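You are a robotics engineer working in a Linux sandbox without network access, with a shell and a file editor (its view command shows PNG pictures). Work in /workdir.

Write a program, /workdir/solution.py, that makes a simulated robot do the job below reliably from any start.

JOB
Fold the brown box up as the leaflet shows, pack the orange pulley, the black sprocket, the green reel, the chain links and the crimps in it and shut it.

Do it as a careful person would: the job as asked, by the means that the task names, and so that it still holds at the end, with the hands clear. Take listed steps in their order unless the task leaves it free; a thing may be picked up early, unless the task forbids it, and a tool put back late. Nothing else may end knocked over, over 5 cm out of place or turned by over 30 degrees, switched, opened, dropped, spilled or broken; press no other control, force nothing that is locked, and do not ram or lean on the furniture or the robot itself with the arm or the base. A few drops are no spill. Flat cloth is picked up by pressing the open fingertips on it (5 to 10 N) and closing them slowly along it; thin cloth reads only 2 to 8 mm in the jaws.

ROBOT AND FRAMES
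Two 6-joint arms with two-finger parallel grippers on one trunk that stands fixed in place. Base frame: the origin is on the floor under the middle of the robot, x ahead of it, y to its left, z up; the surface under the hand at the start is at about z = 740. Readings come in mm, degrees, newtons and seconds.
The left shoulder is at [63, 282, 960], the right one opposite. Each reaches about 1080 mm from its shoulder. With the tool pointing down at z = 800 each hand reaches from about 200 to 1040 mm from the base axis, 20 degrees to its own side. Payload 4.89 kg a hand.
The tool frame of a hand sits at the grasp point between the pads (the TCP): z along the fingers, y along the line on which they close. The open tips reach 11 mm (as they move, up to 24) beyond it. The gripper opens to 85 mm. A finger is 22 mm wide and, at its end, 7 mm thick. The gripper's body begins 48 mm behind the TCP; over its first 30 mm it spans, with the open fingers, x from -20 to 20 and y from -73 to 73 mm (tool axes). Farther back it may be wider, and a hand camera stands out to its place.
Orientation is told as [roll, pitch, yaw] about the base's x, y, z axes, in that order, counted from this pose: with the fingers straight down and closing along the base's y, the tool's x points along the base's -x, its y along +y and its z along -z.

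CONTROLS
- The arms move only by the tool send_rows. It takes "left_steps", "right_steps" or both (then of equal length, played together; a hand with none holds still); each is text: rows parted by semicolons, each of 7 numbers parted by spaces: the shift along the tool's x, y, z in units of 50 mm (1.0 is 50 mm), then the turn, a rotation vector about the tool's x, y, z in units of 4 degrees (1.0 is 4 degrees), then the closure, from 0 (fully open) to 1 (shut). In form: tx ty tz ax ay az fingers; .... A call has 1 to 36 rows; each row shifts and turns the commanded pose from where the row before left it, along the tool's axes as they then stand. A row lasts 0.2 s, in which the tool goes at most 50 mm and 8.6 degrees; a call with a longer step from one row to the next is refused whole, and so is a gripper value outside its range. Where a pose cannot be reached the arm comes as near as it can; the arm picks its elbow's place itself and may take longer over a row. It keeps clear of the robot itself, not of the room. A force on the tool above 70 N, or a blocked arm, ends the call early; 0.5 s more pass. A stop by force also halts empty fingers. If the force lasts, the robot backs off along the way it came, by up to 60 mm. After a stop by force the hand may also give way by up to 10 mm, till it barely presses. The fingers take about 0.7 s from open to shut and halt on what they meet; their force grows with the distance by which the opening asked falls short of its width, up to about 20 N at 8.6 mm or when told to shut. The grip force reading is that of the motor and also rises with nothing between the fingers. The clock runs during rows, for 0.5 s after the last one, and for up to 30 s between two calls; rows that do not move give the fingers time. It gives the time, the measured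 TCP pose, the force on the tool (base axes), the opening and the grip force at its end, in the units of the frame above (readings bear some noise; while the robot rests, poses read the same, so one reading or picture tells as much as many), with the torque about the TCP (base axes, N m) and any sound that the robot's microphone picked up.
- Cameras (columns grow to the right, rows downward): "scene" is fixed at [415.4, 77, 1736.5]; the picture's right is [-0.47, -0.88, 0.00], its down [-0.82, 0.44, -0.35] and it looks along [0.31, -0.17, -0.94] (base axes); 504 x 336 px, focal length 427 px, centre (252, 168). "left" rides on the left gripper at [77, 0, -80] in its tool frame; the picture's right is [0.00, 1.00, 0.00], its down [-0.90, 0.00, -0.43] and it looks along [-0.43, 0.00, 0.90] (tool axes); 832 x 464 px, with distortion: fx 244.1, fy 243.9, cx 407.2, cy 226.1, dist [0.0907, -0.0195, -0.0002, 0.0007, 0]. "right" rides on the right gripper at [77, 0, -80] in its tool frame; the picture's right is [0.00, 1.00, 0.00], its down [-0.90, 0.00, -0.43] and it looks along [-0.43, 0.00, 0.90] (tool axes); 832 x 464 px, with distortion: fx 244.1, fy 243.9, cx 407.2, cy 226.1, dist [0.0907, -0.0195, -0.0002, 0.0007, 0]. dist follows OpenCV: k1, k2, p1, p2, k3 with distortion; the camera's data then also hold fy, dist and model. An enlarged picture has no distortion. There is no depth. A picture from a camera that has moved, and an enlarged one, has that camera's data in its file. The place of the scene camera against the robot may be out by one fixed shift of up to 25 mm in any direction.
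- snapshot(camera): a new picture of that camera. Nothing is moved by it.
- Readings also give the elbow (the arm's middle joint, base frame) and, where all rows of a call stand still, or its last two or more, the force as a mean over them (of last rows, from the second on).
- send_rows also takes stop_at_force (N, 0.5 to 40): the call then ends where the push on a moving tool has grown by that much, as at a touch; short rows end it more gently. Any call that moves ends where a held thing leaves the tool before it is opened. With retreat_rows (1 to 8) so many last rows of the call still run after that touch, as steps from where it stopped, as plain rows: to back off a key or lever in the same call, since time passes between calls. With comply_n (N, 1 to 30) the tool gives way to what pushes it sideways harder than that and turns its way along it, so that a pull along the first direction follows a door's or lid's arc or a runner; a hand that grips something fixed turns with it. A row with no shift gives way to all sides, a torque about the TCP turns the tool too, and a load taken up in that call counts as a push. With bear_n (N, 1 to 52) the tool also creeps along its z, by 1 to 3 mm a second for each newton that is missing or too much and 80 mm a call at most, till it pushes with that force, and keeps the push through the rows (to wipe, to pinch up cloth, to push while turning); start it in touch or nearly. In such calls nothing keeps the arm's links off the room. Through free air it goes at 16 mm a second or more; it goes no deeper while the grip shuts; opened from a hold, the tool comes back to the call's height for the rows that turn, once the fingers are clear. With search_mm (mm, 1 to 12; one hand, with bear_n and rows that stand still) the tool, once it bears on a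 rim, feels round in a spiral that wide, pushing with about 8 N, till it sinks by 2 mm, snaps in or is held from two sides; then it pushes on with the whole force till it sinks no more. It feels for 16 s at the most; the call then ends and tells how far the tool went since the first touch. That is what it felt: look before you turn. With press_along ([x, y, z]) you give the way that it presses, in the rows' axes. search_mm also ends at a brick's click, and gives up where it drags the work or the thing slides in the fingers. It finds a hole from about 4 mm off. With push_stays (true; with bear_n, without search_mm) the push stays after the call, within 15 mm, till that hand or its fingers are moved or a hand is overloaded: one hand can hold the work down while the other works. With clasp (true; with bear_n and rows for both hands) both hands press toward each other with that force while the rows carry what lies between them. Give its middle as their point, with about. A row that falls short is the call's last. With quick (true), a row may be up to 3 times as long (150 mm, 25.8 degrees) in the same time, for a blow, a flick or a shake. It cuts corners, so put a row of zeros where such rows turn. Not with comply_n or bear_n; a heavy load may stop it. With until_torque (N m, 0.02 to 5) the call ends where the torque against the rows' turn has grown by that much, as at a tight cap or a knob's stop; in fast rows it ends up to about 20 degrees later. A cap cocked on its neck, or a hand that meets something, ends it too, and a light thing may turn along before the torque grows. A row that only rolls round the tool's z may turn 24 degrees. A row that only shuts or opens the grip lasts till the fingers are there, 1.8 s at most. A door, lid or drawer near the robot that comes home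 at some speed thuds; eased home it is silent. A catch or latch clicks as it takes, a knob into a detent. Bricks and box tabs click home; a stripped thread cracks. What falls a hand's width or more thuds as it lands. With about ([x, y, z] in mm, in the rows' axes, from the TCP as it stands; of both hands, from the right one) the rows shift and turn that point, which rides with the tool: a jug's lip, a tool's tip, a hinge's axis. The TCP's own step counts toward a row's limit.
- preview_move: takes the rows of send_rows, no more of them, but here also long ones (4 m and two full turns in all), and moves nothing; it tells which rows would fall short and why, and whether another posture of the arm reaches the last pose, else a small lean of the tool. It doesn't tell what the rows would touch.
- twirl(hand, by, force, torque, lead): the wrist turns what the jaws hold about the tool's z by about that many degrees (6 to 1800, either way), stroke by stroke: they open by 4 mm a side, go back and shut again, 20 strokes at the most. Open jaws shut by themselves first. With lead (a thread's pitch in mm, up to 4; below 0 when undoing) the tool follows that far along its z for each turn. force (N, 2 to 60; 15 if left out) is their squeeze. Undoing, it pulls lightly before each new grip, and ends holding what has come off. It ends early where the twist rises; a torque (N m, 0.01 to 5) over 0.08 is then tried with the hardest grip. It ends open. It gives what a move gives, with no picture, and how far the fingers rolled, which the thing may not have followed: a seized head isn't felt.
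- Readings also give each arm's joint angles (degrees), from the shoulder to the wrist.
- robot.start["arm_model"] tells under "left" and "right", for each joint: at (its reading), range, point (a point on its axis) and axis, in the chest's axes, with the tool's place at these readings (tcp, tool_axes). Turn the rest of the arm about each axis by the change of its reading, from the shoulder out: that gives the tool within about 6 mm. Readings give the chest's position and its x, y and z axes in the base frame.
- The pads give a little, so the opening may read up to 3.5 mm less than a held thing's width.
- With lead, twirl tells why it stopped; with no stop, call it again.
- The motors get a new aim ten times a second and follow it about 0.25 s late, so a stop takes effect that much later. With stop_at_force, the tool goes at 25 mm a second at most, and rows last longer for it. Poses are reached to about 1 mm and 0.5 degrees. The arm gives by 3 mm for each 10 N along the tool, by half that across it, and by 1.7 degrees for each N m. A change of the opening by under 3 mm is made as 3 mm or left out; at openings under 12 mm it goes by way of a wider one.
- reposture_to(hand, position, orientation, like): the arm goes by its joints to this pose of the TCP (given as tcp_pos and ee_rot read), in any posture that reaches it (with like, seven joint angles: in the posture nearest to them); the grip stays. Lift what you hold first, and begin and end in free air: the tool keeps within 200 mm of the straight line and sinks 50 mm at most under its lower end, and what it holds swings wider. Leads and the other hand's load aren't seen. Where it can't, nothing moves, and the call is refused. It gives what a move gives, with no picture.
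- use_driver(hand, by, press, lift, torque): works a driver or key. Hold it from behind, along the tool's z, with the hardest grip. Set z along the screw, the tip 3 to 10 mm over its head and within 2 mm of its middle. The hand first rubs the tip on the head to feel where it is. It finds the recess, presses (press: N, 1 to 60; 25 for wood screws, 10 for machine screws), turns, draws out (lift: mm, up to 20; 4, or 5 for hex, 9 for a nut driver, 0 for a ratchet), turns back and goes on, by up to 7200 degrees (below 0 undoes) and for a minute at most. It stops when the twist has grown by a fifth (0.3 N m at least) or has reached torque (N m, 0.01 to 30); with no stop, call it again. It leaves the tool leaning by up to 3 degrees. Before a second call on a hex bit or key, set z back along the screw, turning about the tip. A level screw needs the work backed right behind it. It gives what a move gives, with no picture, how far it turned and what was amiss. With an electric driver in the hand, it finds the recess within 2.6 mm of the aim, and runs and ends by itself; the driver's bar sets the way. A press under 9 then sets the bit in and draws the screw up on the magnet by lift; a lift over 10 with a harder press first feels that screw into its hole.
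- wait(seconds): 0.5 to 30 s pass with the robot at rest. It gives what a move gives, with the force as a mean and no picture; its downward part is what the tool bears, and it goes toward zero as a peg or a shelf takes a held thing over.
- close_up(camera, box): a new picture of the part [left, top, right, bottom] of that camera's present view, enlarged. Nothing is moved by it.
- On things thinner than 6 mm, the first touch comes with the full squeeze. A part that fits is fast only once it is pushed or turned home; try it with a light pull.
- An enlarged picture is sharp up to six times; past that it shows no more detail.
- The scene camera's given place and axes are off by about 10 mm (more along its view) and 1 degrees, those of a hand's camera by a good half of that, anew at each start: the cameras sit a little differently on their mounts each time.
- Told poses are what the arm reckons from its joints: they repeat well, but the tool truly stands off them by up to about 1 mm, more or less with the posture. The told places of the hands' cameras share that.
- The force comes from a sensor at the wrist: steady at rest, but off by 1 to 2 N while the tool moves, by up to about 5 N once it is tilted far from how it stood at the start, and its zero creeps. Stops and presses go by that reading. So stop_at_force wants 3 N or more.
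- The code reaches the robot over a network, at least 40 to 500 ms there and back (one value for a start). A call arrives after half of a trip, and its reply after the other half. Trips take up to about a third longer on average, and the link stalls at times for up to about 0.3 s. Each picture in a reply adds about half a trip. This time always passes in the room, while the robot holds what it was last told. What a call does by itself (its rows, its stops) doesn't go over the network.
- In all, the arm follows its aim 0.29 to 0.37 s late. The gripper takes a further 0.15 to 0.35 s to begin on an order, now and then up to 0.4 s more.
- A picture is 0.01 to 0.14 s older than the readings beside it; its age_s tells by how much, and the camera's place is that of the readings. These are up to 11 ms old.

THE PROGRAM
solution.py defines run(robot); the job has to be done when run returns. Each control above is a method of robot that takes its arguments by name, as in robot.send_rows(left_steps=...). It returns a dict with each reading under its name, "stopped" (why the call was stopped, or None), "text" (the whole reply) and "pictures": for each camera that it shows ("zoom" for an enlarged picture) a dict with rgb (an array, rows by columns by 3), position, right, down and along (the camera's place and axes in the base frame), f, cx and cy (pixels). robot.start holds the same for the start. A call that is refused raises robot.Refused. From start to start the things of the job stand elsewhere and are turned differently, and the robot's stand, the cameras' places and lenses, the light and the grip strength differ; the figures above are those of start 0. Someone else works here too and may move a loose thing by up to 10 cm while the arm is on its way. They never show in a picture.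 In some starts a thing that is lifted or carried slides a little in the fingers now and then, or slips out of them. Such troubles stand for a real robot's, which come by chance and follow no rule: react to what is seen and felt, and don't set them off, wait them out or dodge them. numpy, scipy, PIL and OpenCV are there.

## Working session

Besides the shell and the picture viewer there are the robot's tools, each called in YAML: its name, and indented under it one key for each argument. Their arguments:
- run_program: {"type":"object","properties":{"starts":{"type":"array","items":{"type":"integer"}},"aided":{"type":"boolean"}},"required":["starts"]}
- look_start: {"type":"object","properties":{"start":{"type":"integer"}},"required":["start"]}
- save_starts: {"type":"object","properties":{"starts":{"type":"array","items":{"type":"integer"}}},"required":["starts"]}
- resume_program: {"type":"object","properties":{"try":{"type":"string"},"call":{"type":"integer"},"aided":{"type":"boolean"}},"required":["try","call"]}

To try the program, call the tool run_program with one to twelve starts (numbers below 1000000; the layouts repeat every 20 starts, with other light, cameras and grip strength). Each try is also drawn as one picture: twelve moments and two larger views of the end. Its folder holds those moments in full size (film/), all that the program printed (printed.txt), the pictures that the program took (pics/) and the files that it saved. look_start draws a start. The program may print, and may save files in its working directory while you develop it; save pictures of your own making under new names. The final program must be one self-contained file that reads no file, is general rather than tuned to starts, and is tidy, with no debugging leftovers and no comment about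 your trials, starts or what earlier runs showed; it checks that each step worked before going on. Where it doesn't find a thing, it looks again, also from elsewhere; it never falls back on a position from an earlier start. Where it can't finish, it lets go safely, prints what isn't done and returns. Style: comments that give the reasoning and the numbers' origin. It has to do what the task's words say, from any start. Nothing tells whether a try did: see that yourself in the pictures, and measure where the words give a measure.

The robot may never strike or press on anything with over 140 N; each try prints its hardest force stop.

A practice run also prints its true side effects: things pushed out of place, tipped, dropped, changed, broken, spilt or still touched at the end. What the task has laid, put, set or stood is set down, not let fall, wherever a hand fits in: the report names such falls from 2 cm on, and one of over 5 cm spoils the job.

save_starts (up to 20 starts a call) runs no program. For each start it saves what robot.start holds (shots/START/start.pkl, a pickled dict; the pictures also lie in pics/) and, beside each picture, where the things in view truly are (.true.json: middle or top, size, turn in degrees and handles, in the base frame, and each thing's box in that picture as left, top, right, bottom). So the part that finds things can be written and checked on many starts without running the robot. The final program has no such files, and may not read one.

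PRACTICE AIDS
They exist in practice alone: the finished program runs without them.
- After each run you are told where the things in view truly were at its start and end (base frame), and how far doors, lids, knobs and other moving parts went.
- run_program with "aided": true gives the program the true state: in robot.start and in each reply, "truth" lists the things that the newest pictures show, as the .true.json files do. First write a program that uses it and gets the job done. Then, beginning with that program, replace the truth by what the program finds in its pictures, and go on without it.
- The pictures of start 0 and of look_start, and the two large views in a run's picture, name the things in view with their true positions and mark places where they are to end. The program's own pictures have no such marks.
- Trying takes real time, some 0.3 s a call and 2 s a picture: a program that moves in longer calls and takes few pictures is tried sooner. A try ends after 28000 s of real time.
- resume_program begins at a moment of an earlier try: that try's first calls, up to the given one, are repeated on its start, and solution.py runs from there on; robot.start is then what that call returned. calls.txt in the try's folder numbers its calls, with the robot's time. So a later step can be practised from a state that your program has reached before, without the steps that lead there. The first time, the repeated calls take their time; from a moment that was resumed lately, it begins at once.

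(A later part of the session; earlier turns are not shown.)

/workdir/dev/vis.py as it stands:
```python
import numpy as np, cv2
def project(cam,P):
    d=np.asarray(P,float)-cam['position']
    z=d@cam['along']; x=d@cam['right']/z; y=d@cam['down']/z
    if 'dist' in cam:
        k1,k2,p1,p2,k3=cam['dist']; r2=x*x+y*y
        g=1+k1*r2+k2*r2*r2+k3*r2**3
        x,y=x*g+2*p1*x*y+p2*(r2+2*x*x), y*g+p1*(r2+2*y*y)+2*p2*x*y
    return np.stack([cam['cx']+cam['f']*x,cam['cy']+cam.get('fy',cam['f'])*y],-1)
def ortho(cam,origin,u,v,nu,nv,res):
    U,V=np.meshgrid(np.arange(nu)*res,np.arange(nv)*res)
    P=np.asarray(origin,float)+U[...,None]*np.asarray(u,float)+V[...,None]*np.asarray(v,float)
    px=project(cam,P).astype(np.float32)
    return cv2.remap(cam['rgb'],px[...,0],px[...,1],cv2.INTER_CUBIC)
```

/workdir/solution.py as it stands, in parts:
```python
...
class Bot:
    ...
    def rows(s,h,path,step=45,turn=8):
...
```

View /workdir/pics/o1.png

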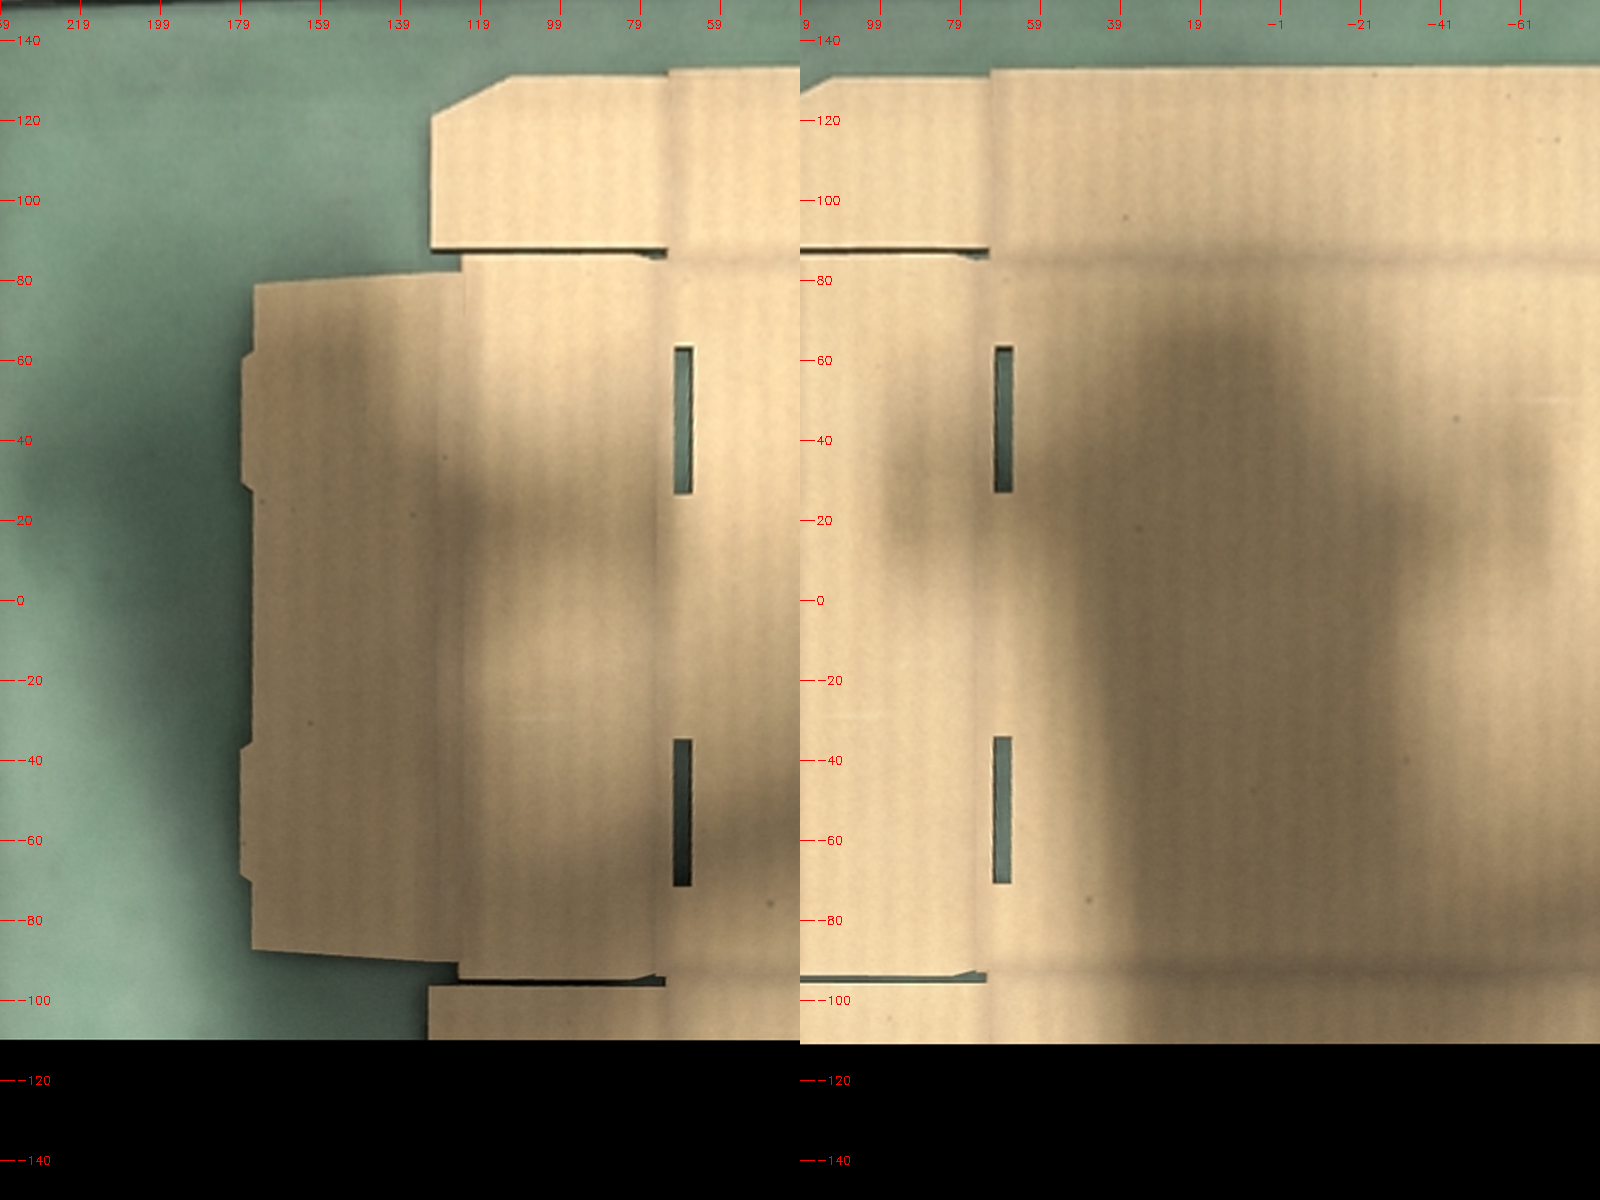

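View /workdir/pics/o2.png

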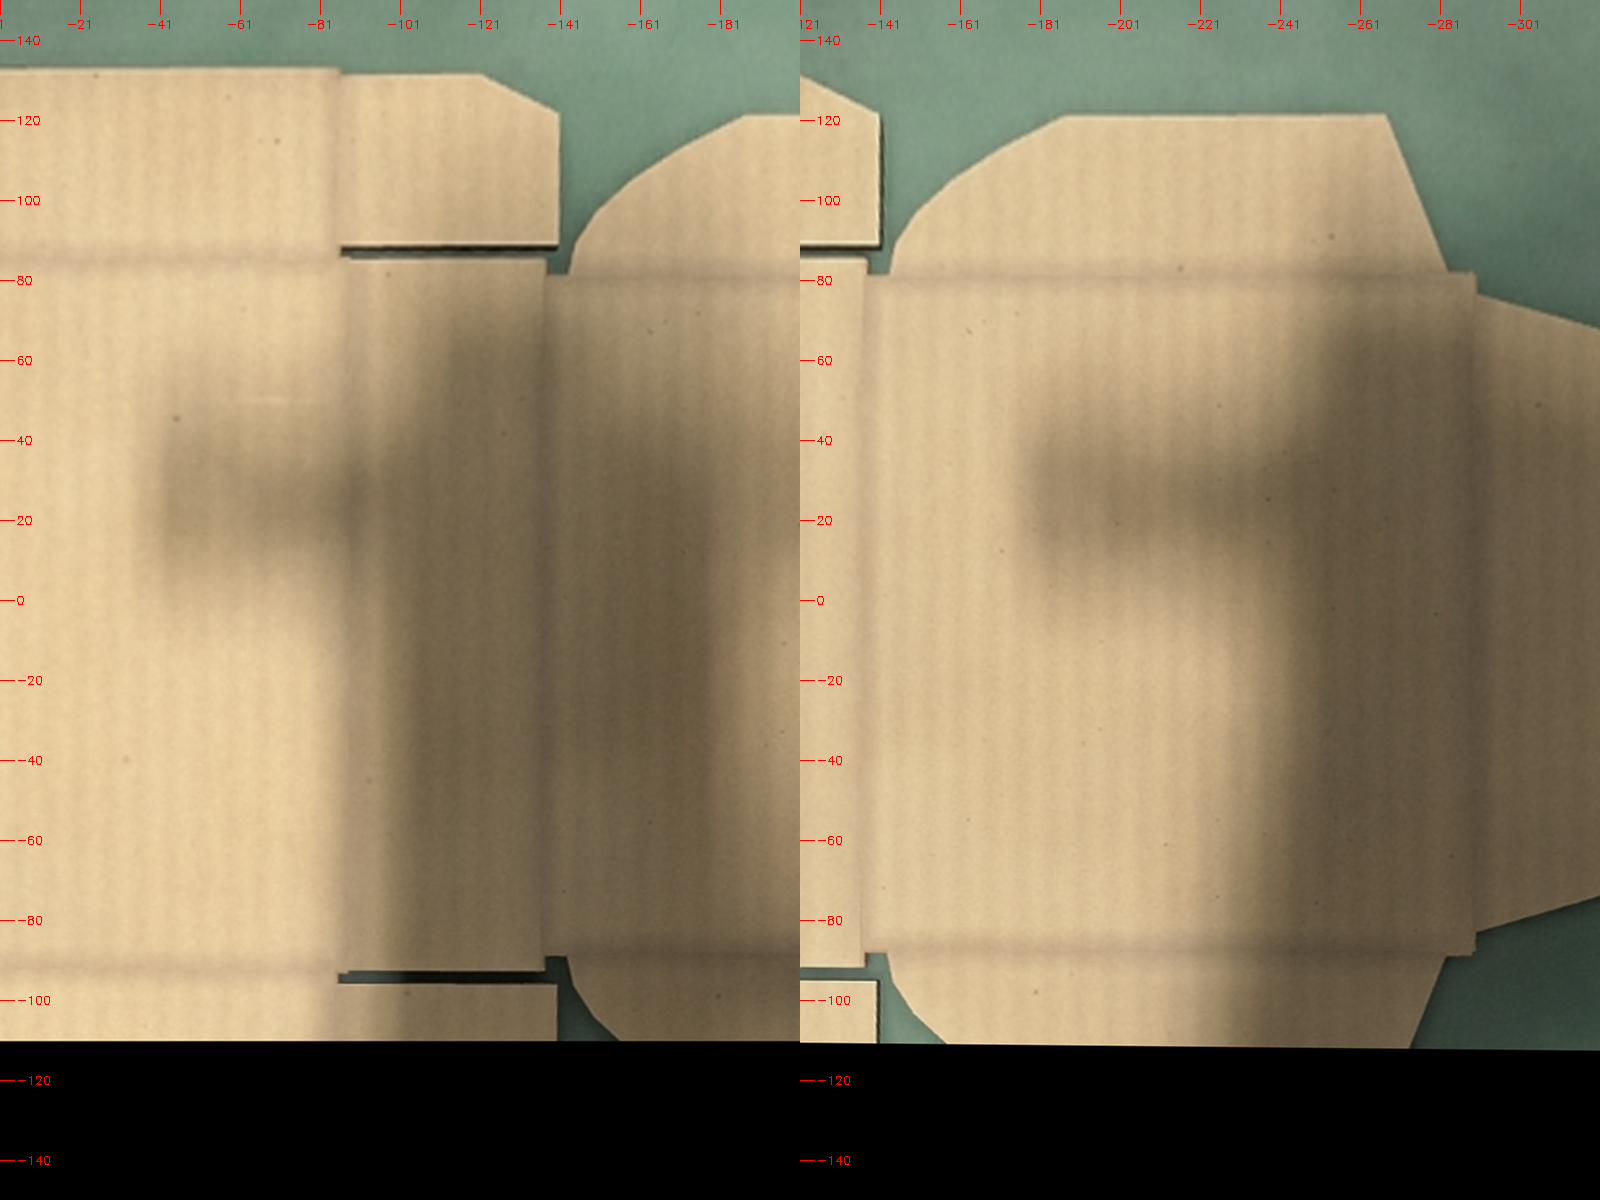

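```bash
cd /workdir; python3 -c "
import sys; sys.path.insert(0,'dev')
from vis import *
import pickle
from PIL import Image
o=pickle.load(open('runs/003_start3/geo.pkl','rb'))
res=0.5
ims=[]
for k in ('gB0','gB0.5','gB1','gA1'):
    im=ortho(o[k],[600+120,-100,950+300],[-1,0,0],[0,0,-1],int(240/res),int(340/res),res)
    ims.append(im)
Image.fromarray(np.hstack(ims)).save('pics/o1.png')
Image.fromarray(o['gB0']['rgb']).save('pics/o2.png')
"
```

```text
(no output)
```

View /workdir/pics/o1.png

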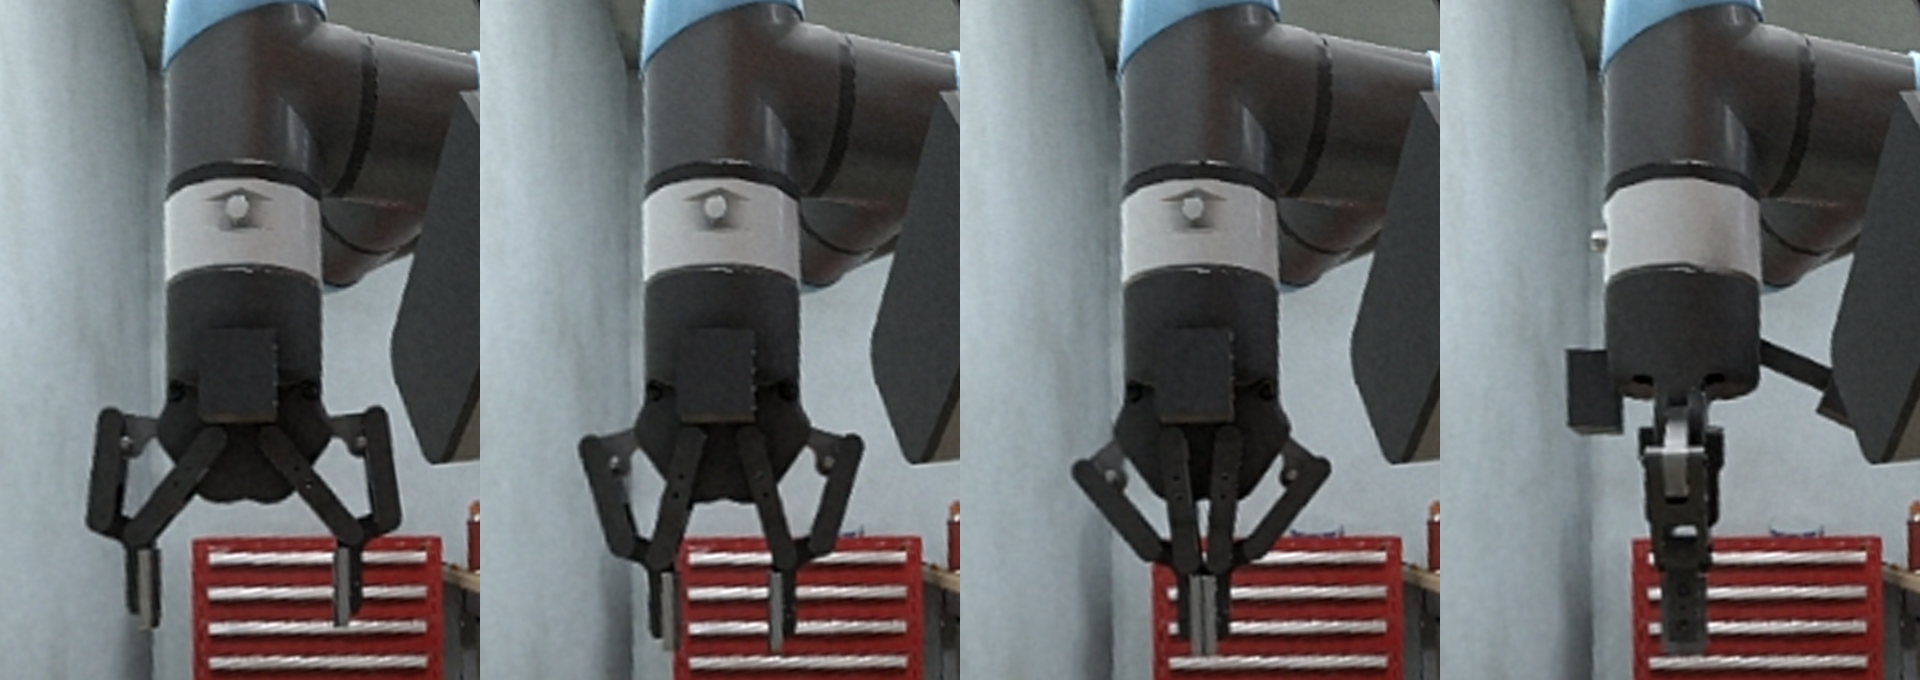

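```bash
cd /workdir; cat > dev/base.py <<'EOF'
import numpy as np, cv2, pickle
from scipy.spatial.transform import Rotation as Rot
np.set_printoptions(precision=1,suppress=True,linewidth=200)
R0=np.diag([-1.,1.,-1.])
def rpy(r,p,y): return Rot.from_euler('xyz',[r,p,y],degrees=True).as_matrix()@R0
def rot(ax,a): return Rot.from_euler(ax,a,degrees=True).as_matrix()
def tip_z(w): return 11+np.sqrt(57.5**2-(37-(85.4-w)/2)**2)-44
def tool(az,lean,spin):
    "body leans toward azimuth az by lean; spin = yaw of the upright tool"
    a=np.radians(az); ax=np.array([-np.sin(a),np.cos(a),0])
    return Rot.from_rotvec(ax*np.radians(lean)).as_matrix()@rot('z',spin)@R0
H=('left','right')
class Bot:
    """poses are those of the finger tips' middle (TCP + tip_z)"""
    def __init__(s,robot):
        s.r=robot; s.last=robot.start
        s.cmd={h:s.tcp(h) for h in H}
        s.w={h:(0 if s.last[h+'_width']<1 else min(85,s.last[h+'_width'])) for h in H}
        s.B=np.eye(3); s.o=np.zeros(3)
    def tcp(s,h): return np.array(s.last[h+'_tcp_pos'],float), rpy(*s.last[h+'_ee_rot'])
    def tip(s,h,cmd=False):
        p,R=s.cmd[h] if cmd else s.tcp(h)
        w=s.w[h] if cmd else s.last[h+'_width']
        return s.B.T@(p+R[:,2]*tip_z(w)-s.o), s.B.T@R
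    def F(s,h): return s.B.T@np.array(s.last.get(h+'_mean force',s.last[h+'_wrist_force']))
    def frame(s,x,y,yaw,z=740):
        s.o=np.array([x,y,z],float); s.B=rot('z',yaw)
    def move(s,step=45,turn=8,**kw):
        paths={h:kw.pop(h) for h in H if h in kw}
        for h in paths:
            if isinstance(paths[h],tuple): paths[h]=[paths[h]]
        N=max(len(p) for p in paths.values())
        cur={h:s.tip(h,True)+(s.w[h],) for h in paths}
        seq={h:[] for h in paths}
        for k in range(N):
            tg={}; n=1
            for h,p in paths.items():
                t=p[min(k,len(p)-1)]; t=tuple(t)+(None,)*(3-len(t))
                tg[h]=tuple(c if v is None else np.array(v,float) for c,v in zip(cur[h],t))
                a=np.degrees(Rot.from_matrix(cur[h][1].T@tg[h][1]).magnitude())
                n=max(n,int(np.ceil(max(np.linalg.norm(tg[h][0]-cur[h][0])/step,a/turn)-1e-6)))
            for h in paths:
                p,R,w=cur[h]; q,Q,v=tg[h]; rv=Rot.from_matrix(R.T@Q).as_rotvec()
                for i in range(1,n+1):
                    f=i/n; Ri=s.B@R@Rot.from_rotvec(rv*f).as_matrix(); wi=float(w+(v-w)*f)
                    seq[h].append((s.o+s.B@(p+(q-p)*f)-Ri[:,2]*tip_z(wi),Ri,wi))
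                cur[h]=tg[h]
        n=len(next(iter(seq.values())))
        for i in range(0,n,36):
            args={}
            for h in seq:
                p,R=s.cmd[h]; rows=[]
                for q,Q,w in seq[h][i:i+36]:
                    rows.append(list(R.T@(q-p)/50)+list(np.degrees(Rot.from_matrix(R.T@Q).as_rotvec())/4)+[np.clip(1-w/85,0,1)]); p,R=q,Q
                s.cmd[h]=(p,R); s.w[h]=w
                args[h+'_steps']=';'.join(' '.join('%.5f'%v for v in r) for r in rows)
            s.last=s.r.send_rows(**args,**kw)
            s.note()
            if s.last['stopped']:
                for h in seq: s.cmd[h]=s.tcp(h)
                break
        return s.last['stopped']
    def note(s):
        for l in s.last['text'].split('\n'):
            if not l.startswith(('time','left_','right_','chest','left joints','right joints','stops so','truth')): print('   >',l[:250])
    def wait(s,t=0.5): s.last=s.r.wait(seconds=t); s.note()
    def show(s,tag,hs=H):
        print(tag,'t=%.0f'%s.last['time'],*['%s tip %s cmd %s F %s w %.1f'%(h[0],s.tip(h)[0],s.tip(h,True)[0],s.F(h),s.last[h+'_width']) for h in hs])
    def angles(s,cams=('scene',),tag=''):
        T={}
        for c in cams:
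            r=s.r.snapshot(camera=c)
            for t in r.get('truth',[]): T[t['name']]=t
        print('  ',tag,{k[10:].replace('right','R').replace('left','L'):int(t['now']) for k,t in sorted(T.items()) if 'now' in t and abs(t['now'])>0.5}, [(t['centre'],t['yaw'],t['tilt']) for k,t in T.items() if k=='brown box'])
        return T
EOF
cat dev/base.py > solution.py; cat >> solution.py <<'EOF'
def run(robot):
    b=Bot(robot); b.frame(744.8,-198.7,0.3)
    RL=tool(120,35,-60); RR=tool(0,0,0)
    b.move(left=([-30,100,200],RL,0),right=([-155,-40,150],RR,0))
    b.move(left=([0,30,25],),right=([-155,-40,20],)); b.show('pre')
    b.move(left=([0,30,-5],),stop_at_force=5,step=3); b.show('Ltouch')
    p=b.tip('left',True)[0]
    b.move(left=(p-[0,0,5],),step=2); b.wait(); b.show('Lpress')
    b.move(right=([-155,-40,-5],),stop_at_force=4,step=3); b.show('Rtouch')
    b.wait(); b.show('Rtouch')
    z=b.tip('right')[0][2]
    b.move(right=([-155,-40,z+1.2],),step=3); b.wait(); b.show('Rup')
    b.move(right=([-140,-40,z+1.2],),stop_at_force=4,step=2); b.show('Redge'); b.wait(); b.show('Redge')
    p=b.tip('right')[0]
    b.move(right=(p+[0.5,0,0],),step=2); b.wait(); b.show('Rpush')
    for a in (5,10,20,30,45):
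        r=48
        b.move(right=(p+[0.7+r*(1-np.cos(np.radians(a))),0,r*np.sin(np.radians(a))*(1 if a<31 else 0.75)],),step=3); b.wait(); b.show('arc%d'%a); b.angles()
    for u in (-115,-100,-90,-80,-70):
        b.move(right=([u,-40,30],),step=5); b.wait(); b.show('u%d'%u); b.angles()
    b.move(right=([-150,-40,30],),step=15); b.show('rel'); b.angles(); b.wait(3); b.angles(); b.wait(20); b.angles()
EOF
```

```text
(no output)
```

run_program:
  starts: [3]
  aided: true

```text
start 3: the program ran to its end; ended at 75 s after 49 calls; force stops 0; side effects: spares box is still touched; picture: runs/004_start3/film.png
truly, at the start (base frame, mm): brown box middle [745.0, -199.0, 741.0], turned -180.0 degrees; orange pulley middle [665.0, 170.0, 758.0], turned -90.0 degrees; brown box inside top [745.0, -200.0, 743.0], turned -180.0 degrees; black sprocket middle [705.0, 90.0, 758.0], turned -90.0 degrees; green reel middle [750.0, 170.0, 759.0], turned -90.0 degrees; chain links middle [795.0, 90.0, 759.0], turned -90.0 degrees; crimps middle [840.0, 170.0, 759.0], turned -90.0 degrees; brown box right side middle [632.0, -199.0, 741.0], turned to 0.0 degrees (shut 90.0, open 0.0); brown box back wall middle [745.0, -305.0, 741.0], turned to -0.0 degrees (shut 90.0, open 0.0); brown box right back ear middle [632.0, -304.0, 741.0], turned to 0.0 degrees (shut 90.0, open 0.0); brown box front wall middle [745.0, -93.0, 741.0], turned to -0.0 degrees (shut 90.0, open 0.0); brown box right front ear middle [631.0, -92.0, 741.0], turned to -0.0 degrees (shut 90.0, open 0.0); brown box wall top middle [744.0, -66.0, 741.0], turned to -0.0 degrees (shut 90.0, open 0.0); brown box left side middle [858.0, -198.0, 741.0], turned to 0.0 degrees (shut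 90.0, open 0.0); brown box inner wall middle [744.0, -39.0, 741.0], turned to 0.0 degrees (shut 90.0, open 0.0); brown box left back ear middle [858.0, -304.0, 741.0], turned to 0.0 degrees (shut 90.0, open 0.0)
truly, at the end (base frame, mm): brown box middle [749.0, -198.0, 742.0], turned -179.0 degrees; orange pulley middle [665.0, 170.0, 758.0], turned -90.0 degrees; brown box inside top [749.0, -200.0, 743.0], turned -179.0 degrees; black sprocket middle [705.0, 90.0, 758.0], turned -90.0 degrees; green reel middle [750.0, 170.0, 759.0], turned -90.0 degrees; chain links middle [795.0, 90.0, 759.0], turned -90.0 degrees; crimps middle [840.0, 170.0, 759.0], turned -90.0 degrees; brown box front wall middle [748.0, -93.0, 742.0], turned to 0.0 degrees (shut 90.0, open 0.0); brown box right side middle [636.0, -200.0, 742.0], turned to 0.0 degrees (shut 90.0, open 0.0); brown box right back ear middle [637.0, -305.0, 742.0], turned to 0.0 degrees (shut 90.0, open 0.0); brown box wall top middle [747.0, -65.0, 742.0], turned to -0.0 degrees (shut 90.0, open 0.0); brown box inner wall middle [747.0, -38.0, 742.0], turned to -0.0 degrees (shut 90.0, open 0.0); brown box right front ear middle [635.0, -92.0, 742.0], turned to 0.0 degrees (shut 90.0, open 0.0); brown box left side middle [862.0, -197.0, 741.0], turned to -0.0 degrees (shut 90.0, open 0.0); brown box left front ear middle [861.0, -90.0, 742.0], turned to 0.0 degrees (shut 90.0, open 0.0); brown box back wall middle [750.0, -304.0, 741.0], turned to -0.0 degrees (shut 90.0, open 0.0)
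truly, parts that move: brown box right side turns from 90 (shut) to 0 (open) degrees: 0 at the start, 0 to 0 on the way, 0 at the end; brown box back wall turns from 90 (shut) to 0 (open) degrees: -0 at the start, -0 to -0 on the way, -0 at the end; brown box right back ear turns from 90 (shut) to 0 (open) degrees: 0 at the start, 0 to 0 on the way, 0 at the end; brown box front wall turns from 90 (shut) to 0 (open) degrees: -0 at the start, -0 to -0 on the way, 0 at the end; brown box right front ear turns from 90 (shut) to 0 (open) degrees: -0 at the start, -0 to -0 on the way, 0 at the end; brown box wall top turns from 90 (shut) to 0 (open) degrees: -0 at the start, -0 to -0 on the way, -0 at the end; brown box left side turns from 90 (shut) to 0 (open) degrees: 0 at the start, 0 to 0 on the way, -0 at the end; brown box inner wall turns from 90 (shut) to 0 (open) degrees: 0 at the start, 0 to 0 on the way, -0 at the end
    0.4] F [-0.  -0.2  0.9] w 0.0
Rpush t=21 l tip [-0.2 29.6  9. ] cmd [-0.2 29.4  3.9] F [-1.8 -1.1  1.3] w 0.0 r tip [-145.7  -39.8    0.5] cmd [-145.2  -39.8    0.5] F [ 0.  -0.3  0.9] w 0.0
arc5 t=23 l tip [-0.1 29.6  9. ] cmd [-0.2 29.4  3.9] F [-1.8 -1.1  1.4] w 0.0 r tip [-145.3  -39.2    4.4] cmd [-144.8  -39.8    4.7] F [ 0.3  0.6 -0. ] w 0.0
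    {} [([749.0, -198.0, 742.0], -179.0, 0)]
arc10 t=26 l tip [-0.2 29.6  9. ] cmd [-0.2 29.4  3.9] F [-1.8 -1.1  1.4] w 0.0 r tip [-144.6  -39.6    8.3] cmd [-144.3  -39.8    8.8] F [ 0.6  0.3 -0.4] w 0.0
    {} [([749.0, -198.0, 742.0], -179.0, 0)]
arc20 t=28 l tip [-0.2 29.6  9. ] cmd [-0.2 29.4  3.9] F [-1.8 -1.1  1.4] w 0.0 r tip [-142.   -39.9   16.8] cmd [-142.1  -39.8   16.9] F [0.3 0.7 0.1] w 0.0
    {} [([749.0, -198.0, 742.0], -179.0, 0)]
arc30 t=31 l tip [-0.2 29.6  9. ] cmd [-0.2 29.4  3.9] F [-1.8 -1.1  1.4] w 0.0 r tip [-138.6  -39.8   23.8] cmd [-138.6  -39.8   24.5] F [ 0.   0.1 -0. ] w 0.0
    {} [([749.0, -198.0, 742.0], -179.0, 0)]
arc45 t=34 l tip [-0.2 29.6  9. ] cmd [-0.2 29.4  3.9] F [-1.8 -1.1  1.4] w 0.0 r tip [-131.   -39.9   25.9] cmd [-131.   -39.8   25.9] F [0.3 0.8 0.3] w 0.0
    {} [([749.0, -198.0, 742.0], -179.0, 0)]
u-115 t=37 l tip [-0.2 29.6  9. ] cmd [-0.2 29.4  3.9] F [-1.8 -1.1  1.4] w 0.0 r tip [-115.5  -39.8   29.7] cmd [-115.  -40.   30.] F [ 0.8 -0.3 -0.2] w 0.0
    {} [([749.0, -198.0, 742.0], -179.0, 0)]
u-100 t=40 l tip [-0.1 29.6  9. ] cmd [-0.2 29.4  3.9] F [-1.8 -1.1  1.4] w 0.0 r tip [-100.1  -40.4   30. ] cmd [-100.  -40.   30.] F [-0.6  0.3  0.2] w 0.0
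    {} [([749.0, -198.0, 742.0], -179.0, 0)]
u-90 t=42 l tip [-0.2 29.6  9. ] cmd [-0.2 29.4  3.9] F [-1.8 -1.1  1.4] w 0.0 r tip [-90.2 -40.   29.7] cmd [-90. -40.  30.] F [-0.2  0.   0.7] w 0.0
    {} [([749.0, -198.0, 742.0], -179.0, 0)]
u-80 t=45 l tip [-0.2 29.6  9. ] cmd [-0.2 29.4  3.9] F [-1.8 -1.1  1.4] w 0.0 r tip [-80.3 -39.7  29.8] cmd [-80. -40.  30.] F [-0.4  0.8  0. ] w 0.0
    {} [([749.0, -198.0, 742.0], -179.0, 0)]
u-70 t=47 l tip [-0.1 29.6  9. ] cmd [-0.2 29.4  3.9] F [-1.8 -1.1  1.4] w 0.0 r tip [-70.3 -39.9  30.1] cmd [-70. -40.  30.] F [-0.   0.5  0.3] w 0.0
    {} [([749.0, -198.0, 742.0], -179.0, 0)]
rel t=50 l tip [-0.2 29.7  9. ] cmd [-0.2 29.4  3.9] F [-2.  -1.   1.4] w 0.0 r tip [-150.1  -40.3   29.7] cmd [-150.  -40.   30.] F [0.5 1.  0.2] w 0.0
    {} [([749.0, -198.0, 742.0], -179.0, 0)]
    {} [([749.0, -198.0, 742.0], -179.0, 0)]
    {} [([749.0, -198.0, 742.0], -179.0, 0)]
```

```bash
cd /workdir; head -22 runs/004_start3/printed.txt
```

```text
pre t=5 l tip [-0.1 29.3 24.9] cmd [ 0. 30. 25.] F [-1.6 -1.5  1.4] w 0.0 r tip [-155.2  -39.8   20.4] cmd [-155.  -40.   20.] F [1.8 0.7 0.7] w 0.0
   > stopped in row 8 (left hand): the force on the tool changed by as much as was asked; the commanded pose now lies on the row's line, as far along as the tool got
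Ltouch t=7 l tip [-0.2 29.4  8.9] cmd [-0.2 29.4  8.9] F [-1.5 -1.2  2.5] w 0.0 r tip [-154.7  -39.9   20. ] cmd [-155.  -40.   20.] F [0.1 0.5 1. ] w 0.0
Lpress t=10 l tip [-0.3 29.4  8.6] cmd [-0.2 29.4  3.9] F [-3.  -0.6 10.2] w 0.0 r tip [-154.8  -39.9   20.2] cmd [-155.  -40.   20.] F [0.4 0.5 0.9] w 0.0
   > stopped in row 9 (right hand): the force on the tool changed by as much as was asked; the commanded pose now lies on the row's line, as far along as the tool got
Rtouch t=12 l tip [-0.3 29.5  8.9] cmd [-0.2 29.4  3.9] F [-1.3 -1.5  2.4] w 0.0 r tip [-155.1  -40.6   -0.7] cmd [-155.1  -40.6   -0.7] F [1.2 2.  0.5] w 0.0
Rtouch t=13 l tip [-0.3 29.5  9. ] cmd [-0.2 29.4  3.9] F [-1.5 -1.3  2.6] w 0.0 r tip [-155.1  -40.6   -0.7] cmd [-155.1  -40.6   -0.7] F [0.9 1.8 0.3] w 0.0
Rup t=15 l tip [-0.3 29.5  8.9] cmd [-0.2 29.4  3.9] F [-1.7 -1.2  2.4] w 0.0 r tip [-154.3  -39.5    0.4] cmd [-155.   -40.     0.5] F [0.7 1.4 0.2] w 0.0
   > stopped in row 7 (right hand): the force on the tool changed by as much as was asked; the commanded pose now lies on the row's line, as far along as the tool got
Redge t=18 l tip [-0.3 29.6  8.9] cmd [-0.2 29.4  3.9] F [-1.7 -1.3  1.8] w 0.0 r tip [-145.8  -39.7    0.4] cmd [-145.8  -39.7    0.4] F [ 0.2 -0.4  1.1] w 0.0
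Redge t=19 l tip [-0.2 29.6  9. ] cmd [-0.2 29.4  3.9] F [-1.9 -1.1  1.5] w 0.0 r tip [-145.7  -39.8    0.5] cmd [-145.8  -39.7    0.4] F [-0.  -0.2  0.9] w 0.0
Rpush t=21 l tip [-0.2 29.6  9. ] cmd [-0.2 29.4  3.9] F [-1.8 -1.1  1.3] w 0.0 r tip [-145.7  -39.8    0.5] cmd [-145.2  -39.8    0.5] F [ 0.  -0.3  0.9] w 0.0
arc5 t=23 l tip [-0.1 29.6  9. ] cmd [-0.2 29.4  3.9] F [-1.8 -1.1  1.4] w 0.0 r tip [-145.3  -39.2    4.4] cmd [-144.8  -39.8    4.7] F [ 0.3  0.6 -0. ] w 0.0
    {} [([749.0, -198.0, 742.0], -179.0, 0)]
arc10 t=26 l tip [-0.2 29.6  9. ] cmd [-0.2 29.4  3.9] F [-1.8 -1.1  1.4] w 0.0 r tip [-144.6  -39.6    8.3] cmd [-144.3  -39.8    8.8] F [ 0.6  0.3 -0.4] w 0.0
    {} [([749.0, -198.0, 742.0], -179.0, 0)]
arc20 t=28 l tip [-0.2 29.6  9. ] cmd [-0.2 29.4  3.9] F [-1.8 -1.1  1.4] w 0.0 r tip [-142.   -39.9   16.8] cmd [-142.1  -39.8   16.9] F [0.3 0.7 0.1] w 0.0
    {} [([749.0, -198.0, 742.0], -179.0, 0)]
arc30 t=31 l tip [-0.2 29.6  9. ] cmd [-0.2 29.4  3.9] F [-1.8 -1.1  1.4] w 0.0 r tip [-138.6  -39.8   23.8] cmd [-138.6  -39.8   24.5] F [ 0.   0.1 -0. ] w 0.0
    {} [([749.0, -198.0, 742.0], -179.0, 0)]
arc45 t=34 l tip [-0.2 29.6  9. ] cmd [-0.2 29.4  3.9] F [-1.8 -1.1  1.4] w 0.0 r tip [-131.   -39.9   25.9] cmd [-131.   -39.8   25.9] F [0.3 0.8 0.3] w 0.0
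    {} [([749.0, -198.0, 742.0], -179.0, 0)]
```

```bash
cd /workdir; cat >> dev/base.py <<'EOF'
    def hold(s,h,n,rows=6):
        R=s.cmd[h][1]; g=np.clip(1-s.w[h]/85,0,1)
        s.last=s.r.send_rows(**{h+'_steps':';'.join(['0 0 0 0 0 0 %.4f'%g]*rows)},bear_n=n,push_stays=True,press_along=[float(v) for v in R.T@[0,0,-1]]); s.note()
EOF
cat dev/base.py > solution.py; cat >> solution.py <<'EOF'
def run(robot):
    b=Bot(robot); b.frame(744.8,-198.7,0.3)
    RL=tool(120,35,-60); RR=tool(0,0,0)
    b.move(left=([-30,100,200],RL,0),right=([-155,-40,150],RR,0))
    b.move(left=([0,30,25],),right=([-155,-40,20],)); b.show('pre')
    b.move(left=([0,30,-5],),stop_at_force=5,step=3); b.show('Ltouch')
    b.hold('left',25); b.show('Lpress')
    b.move(right=([-155,-40,-5],),stop_at_force=4,step=3); b.show('Rtouch')
    z=b.tip('right')[0][2]
    b.move(right=([-155,-40,z+1.2],),step=3); b.wait(); b.show('Rup')
    b.move(right=([-140,-40,z+1.2],),stop_at_force=4,step=2); b.show('Redge'); b.wait(); b.show('Redge')
    p=b.tip('right')[0]
    b.move(right=(p+[1.5,0,0],),step=2); b.wait(); b.show('Rpush')
    for a in (5,10,20,30,45):
        r=48
        b.move(right=(p+[1.5+r*(1-np.cos(np.radians(a))),0,r*np.sin(np.radians(a))*(1 if a<31 else 0.75)],),step=3); b.wait(); b.show('arc%d'%a,['right']); b.angles()
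    for u in (-115,-100,-90,-80,-70):
        b.move(right=([u,-40,30],),step=5); b.wait(); b.show('u%d'%u,['right']); b.angles()
    b.move(right=([-150,-40,30],),step=15); b.show('rel'); b.angles(); b.wait(3); b.angles(); b.wait(20); b.angles()
    print(' '*1500)
EOF
```

```text
(no output)
```

run_program:
  starts: [3]
  aided: true

```text
start 3: the program ran to its end; ended at 75 s after 47 calls; force stops 0; side effects: spares box is still touched; picture: runs/005_start3/film.png
truly, at the start (base frame, mm): brown box middle [745.0, -199.0, 741.0], turned -180.0 degrees; orange pulley middle [665.0, 170.0, 758.0], turned -90.0 degrees; brown box inside top [745.0, -200.0, 743.0], turned -180.0 degrees; black sprocket middle [705.0, 90.0, 758.0], turned -90.0 degrees; green reel middle [750.0, 170.0, 759.0], turned -90.0 degrees; chain links middle [795.0, 90.0, 759.0], turned -90.0 degrees; crimps middle [840.0, 170.0, 759.0], turned -90.0 degrees; brown box right side middle [632.0, -199.0, 741.0], turned to 0.0 degrees (shut 90.0, open 0.0); brown box back wall middle [745.0, -305.0, 741.0], turned to -0.0 degrees (shut 90.0, open 0.0); brown box right back ear middle [632.0, -304.0, 741.0], turned to 0.0 degrees (shut 90.0, open 0.0); brown box front wall middle [745.0, -93.0, 741.0], turned to -0.0 degrees (shut 90.0, open 0.0); brown box right front ear middle [631.0, -92.0, 741.0], turned to -0.0 degrees (shut 90.0, open 0.0); brown box wall top middle [744.0, -66.0, 741.0], turned to -0.0 degrees (shut 90.0, open 0.0); brown box left side middle [858.0, -198.0, 741.0], turned to 0.0 degrees (shut 90.0, open 0.0); brown box inner wall middle [744.0, -39.0, 741.0], turned to 0.0 degrees (shut 90.0, open 0.0); brown box left back ear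 middle [858.0, -304.0, 741.0], turned to 0.0 degrees (shut 90.0, open 0.0)
truly, at the end (base frame, mm): brown box middle [746.0, -199.0, 741.0], turned -180.0 degrees; orange pulley middle [665.0, 170.0, 758.0], turned -90.0 degrees; brown box inside top [746.0, -201.0, 743.0], turned -180.0 degrees; black sprocket middle [705.0, 90.0, 758.0], turned -90.0 degrees; green reel middle [750.0, 170.0, 759.0], turned -90.0 degrees; chain links middle [795.0, 90.0, 759.0], turned -90.0 degrees; crimps middle [840.0, 170.0, 759.0], turned -90.0 degrees; brown box front wall middle [745.0, -93.0, 742.0], turned to 0.0 degrees (shut 90.0, open 0.0); brown box right side middle [633.0, -200.0, 742.0], turned to 1.2 degrees (shut 90.0, open 0.0); brown box right back ear middle [634.0, -305.0, 742.0], turned to 0.0 degrees (shut 90.0, open 0.0); brown box wall top middle [745.0, -66.0, 742.0], turned to -0.0 degrees (shut 90.0, open 0.0); brown box inner wall middle [745.0, -39.0, 742.0], turned to -0.0 degrees (shut 90.0, open 0.0); brown box right front ear middle [632.0, -92.0, 742.0], turned to 0.0 degrees (shut 90.0, open 0.0); brown box left side middle [859.0, -198.0, 742.0], turned to 0.0 degrees (shut 90.0, open 0.0); brown box left front ear middle [858.0, -91.0, 742.0], turned to 0.0 degrees (shut 90.0, open 0.0); brown box back wall middle [747.0, -305.0, 741.0], turned to 0.0 degrees (shut 90.0, open 0.0)
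truly, parts that move: brown box right side turns from 90 (shut) to 0 (open) degrees: 0 at the start, 0 to 1.8 on the way, 1.2 at the end; brown box back wall turns from 90 (shut) to 0 (open) degrees: -0 at the start, -0 to -0 on the way, 0 at the end; brown box right back ear turns from 90 (shut) to 0 (open) degrees: 0 at the start, 0 to 0 on the way, 0 at the end; brown box front wall turns from 90 (shut) to 0 (open) degrees: -0 at the start, -0 to -0 on the way, 0 at the end; brown box right front ear turns from 90 (shut) to 0 (open) degrees: -0 at the start, -0 to -0 on the way, 0 at the end; brown box wall top turns from 90 (shut) to 0 (open) degrees: -0 at the start, -0 to -0 on the way, -0 at the end; brown box left side turns from 90 (shut) to 0 (open) degrees: 0 at the start, 0 to 0 on the way, 0 at the end; brown box inner wall turns from 90 (shut) to 0 (open) degrees: 0 at the start, 0 to 0 on the way, -0 at the end
14.3  -40.3   29.7] cmd [-115.  -40.   30.] F [ 0.9 -0.4 -0.1] w 0.0
    {'R side': 1} [([746.0, -199.0, 741.0], -180.0, 0)]
u-100 t=40 r tip [-99.4 -40.5  29.3] cmd [-100.  -40.   30.] F [-1.  -0.   0.8] w 0.0
    {'R side': 1} [([746.0, -199.0, 741.0], -180.0, 0)]
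u-90 t=42 r tip [-89.9 -40.5  29.1] cmd [-90. -40.  30.] F [-0.3  0.1  0.8] w 0.0
    {'R side': 1} [([746.0, -199.0, 741.0], -180.0, 0)]
u-80 t=45 r tip [-79.5 -40.3  29.4] cmd [-80. -40.  30.] F [-0.8  0.9  0.1] w 0.0
    {'R side': 1} [([746.0, -199.0, 741.0], -180.0, 0)]
u-70 t=47 r tip [-69.4 -40.2  29.3] cmd [-70. -40.  30.] F [0.2 0.6 0.3] w 0.0
    {'R side': 1} [([746.0, -199.0, 741.0], -180.0, 0)]
rel t=50 l tip [ 0.8 29.4  8.6] cmd [-0.2 29.4  8.9] F [-3.5  0.6 24.7] w 0.0 r tip [-149.1  -40.6   29.4] cmd [-150.  -40.   30.] F [0.6 1.1 0.1] w 0.0
    {'R side': 1} [([746.0, -199.0, 741.0], -180.0, 0)]
    {'R side': 1} [([746.0, -199.0, 741.0], -180.0, 0)]
    {'R side': 1} [([746.0, -199.0, 741.0], -180.0, 0)]
```

```bash
cd /workdir; cat $(ls -d runs/* | tail -1)/printed.txt | cut -c1-220
```

```text
pre t=5 l tip [-0.1 29.3 24.9] cmd [ 0. 30. 25.] F [-1.6 -1.5  1.4] w 0.0 r tip [-155.2  -39.8   20.4] cmd [-155.  -40.   20.] F [1.8 0.7 0.7] w 0.0
   > stopped in row 8 (left hand): the force on the tool changed by as much as was asked; the commanded pose now lies on the row's line, as far along as the tool got
Ltouch t=7 l tip [-0.2 29.4  8.9] cmd [-0.2 29.4  8.9] F [-1.5 -1.2  2.5] w 0.0 r tip [-154.7  -39.9   20. ] cmd [-155.  -40.   20.] F [0.1 0.5 1. ] w 0.0
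Lpress t=9 l tip [ 0.1 29.6  8.6] cmd [-0.2 29.4  8.9] F [-5.4  1.2 19.9] w 0.0 r tip [-155.2  -39.8   20.5] cmd [-155.  -40.   20.] F [0.4 0.5 0.9] w 0.0
   > stopped in row 9 (right hand): the force on the tool changed by as much as was asked; the commanded pose now lies on the row's line, as far along as the tool got
Rtouch t=12 l tip [ 0.  29.5  8.6] cmd [-0.2 29.4  8.9] F [-6.4  1.3 25.4] w 0.0 r tip [-155.7  -39.8   -0.9] cmd [-155.7  -39.8   -0.9] F [0.4 1.4 0.8] w 0.0
Rup t=14 l tip [ 0.1 29.5  8.6] cmd [-0.2 29.4  8.9] F [-6.2  1.4 25.3] w 0.0 r tip [-154.3  -39.8   -0. ] cmd [-155.   -40.     0.3] F [0.5 1.4 0.6] w 0.0
   > stopped in row 6 (right hand): the force on the tool changed by as much as was asked; the commanded pose now lies on the row's line, as far along as the tool got
Redge t=16 l tip [ 0.6 29.6  8.6] cmd [-0.2 29.4  8.9] F [-4.6  1.1 24.9] w 0.0 r tip [-148.2  -40.1    0.7] cmd [-148.2  -40.1    0.7] F [0.3 0.6 0. ] w 0.0
Redge t=17 l tip [ 0.6 29.6  8.6] cmd [-0.2 29.4  8.9] F [-4.9  1.4 25.1] w 0.0 r tip [-148.3  -40.2    0.2] cmd [-148.2  -40.1    0.7] F [0.2 0.5 0.2] w 0.0
Rpush t=19 l tip [ 0.6 29.6  8.6] cmd [-0.2 29.4  8.9] F [-4.6  1.3 25. ] w 0.0 r tip [-147.2  -40.2   -0. ] cmd [-146.8  -40.2    0.2] F [-2.5 -0.1  1.4] w 0.0
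arc5 t=21 r tip [-147.   -39.8    3.7] cmd [-146.6  -40.2    4.4] F [-2.1 -0.   0.2] w 0.0
    {'R side': 1} [([746.0, -199.0, 741.0], -180.0, 0)]
arc10 t=25 r tip [-144.8  -40.5    8. ] cmd [-146.1  -40.2    8.5] F [ 0.2  0.2 -0. ] w 0.0
    {'R side': 1} [([746.0, -199.0, 741.0], -180.0, 0)]
arc20 t=28 r tip [-143.2  -40.3   16.1] cmd [-143.9  -40.2   16.6] F [ 0.4  0.6 -0.4] w 0.0
    {'R side': 1} [([746.0, -199.0, 741.0], -180.0, 0)]
arc30 t=31 r tip [-139.7  -40.4   22.9] cmd [-140.4  -40.2   24.2] F [-0.2  0.3 -0.1] w 0.0
    {'R side': 1} [([746.0, -199.0, 741.0], -180.0, 0)]
arc45 t=34 r tip [-132.4  -40.5   25.3] cmd [-132.8  -40.2   25.6] F [0.4 0.7 0.6] w 0.0
    {'R side': 1} [([746.0, -199.0, 741.0], -180.0, 0)]
u-115 t=37 r tip [-114.3  -40.3   29.7] cmd [-115.  -40.   30.] F [ 0.9 -0.4 -0.1] w 0.0
    {'R side': 1} [([746.0, -199.0, 741.0], -180.0, 0)]
u-100 t=40 r tip [-99.4 -40.5  29.3] cmd [-100.  -40.   30.] F [-1.  -0.   0.8] w 0.0
    {'R side': 1} [([746.0, -199.0, 741.0], -180.0, 0)]
u-90 t=42 r tip [-89.9 -40.5  29.1] cmd [-90. -40.  30.] F [-0.3  0.1  0.8] w 0.0
    {'R side': 1} [([746.0, -199.0, 741.0], -180.0, 0)]
u-80 t=45 r tip [-79.5 -40.3  29.4] cmd [-80. -40.  30.] F [-0.8  0.9  0.1] w 0.0
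    {'R side': 1} [([746.0, -199.0, 741.0], -180.0, 0)]
u-70 t=47 r tip [-69.4 -40.2  29.3] cmd [-70. -40.  30.] F [0.2 0.6 0.3] w 0.0
    {'R side': 1} [([746.0, -199.0, 741.0], -180.0, 0)]
rel t=50 l tip [ 0.8 29.4  8.6] cmd [-0.2 29.4  8.9] F [-3.5  0.6 24.7] w 0.0 r tip [-149.1  -40.6   29.4] cmd [-150.  -40.   30.] F [0.6 1.1 0.1] w 0.0
    {'R side': 1} [([746.0, -199.0, 741.0], -180.0, 0)]
    {'R side': 1} [([746.0, -199.0, 741.0], -180.0, 0)]
    {'R side': 1} [([746.0, -199.0, 741.0], -180.0, 0)]
                                                                                                                                                                                                                            
```

```bash
cd /workdir; cat dev/base.py > solution.py; cat >> solution.py <<'EOF'
def run(robot):
    b=Bot(robot); b.frame(744.8,-198.7,0.3)
    RL=tool(120,35,-60); RR=tool(0,0,0)
    b.move(left=([-30,100,200],RL,0),right=([-155,-10,150],RR,0))
    b.move(left=([0,0,25],),right=([-155,-10,20],))
    b.move(left=([0,0,-5],),stop_at_force=5,step=3)
    b.hold('left',35); b.show('Lpress')
    b.move(right=([-155,-10,-5],),stop_at_force=4,step=3); b.show('Rtouch')
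    z=b.tip('right')[0][2]
    b.move(right=([-155,-10,z+0.8],),step=3)
    b.move(right=([-140,-10,z+0.8],),stop_at_force=4,step=2); b.show('Redge')
    p=b.tip('right')[0]; p[2]=z+0.8
    b.move(right=(p+[6,0,0],),step=2); b.wait(); b.show('Rpush')
    for a,pre in ((3,6),(6,6),(10,6),(20,6),(30,4),(45,0)):
        r=48
        b.move(right=(p+[pre+r*(1-np.cos(np.radians(a))),0,r*np.sin(np.radians(a))*(1 if a<31 else 0.75)],),step=2); b.wait(); b.show('arc%d'%a,['right']); b.angles()
    for u in (-115,-100,-90,-80,-70):
        b.move(right=([u,-10,30],),step=5); b.wait(); b.show('u%d'%u,['right']); b.angles()
    b.move(right=([-150,-10,30],),step=15); b.show('rel'); b.angles(); b.wait(3); b.angles(); b.wait(20); b.angles()
    print(' '*1500)
EOF
```

```text
(no output)
```

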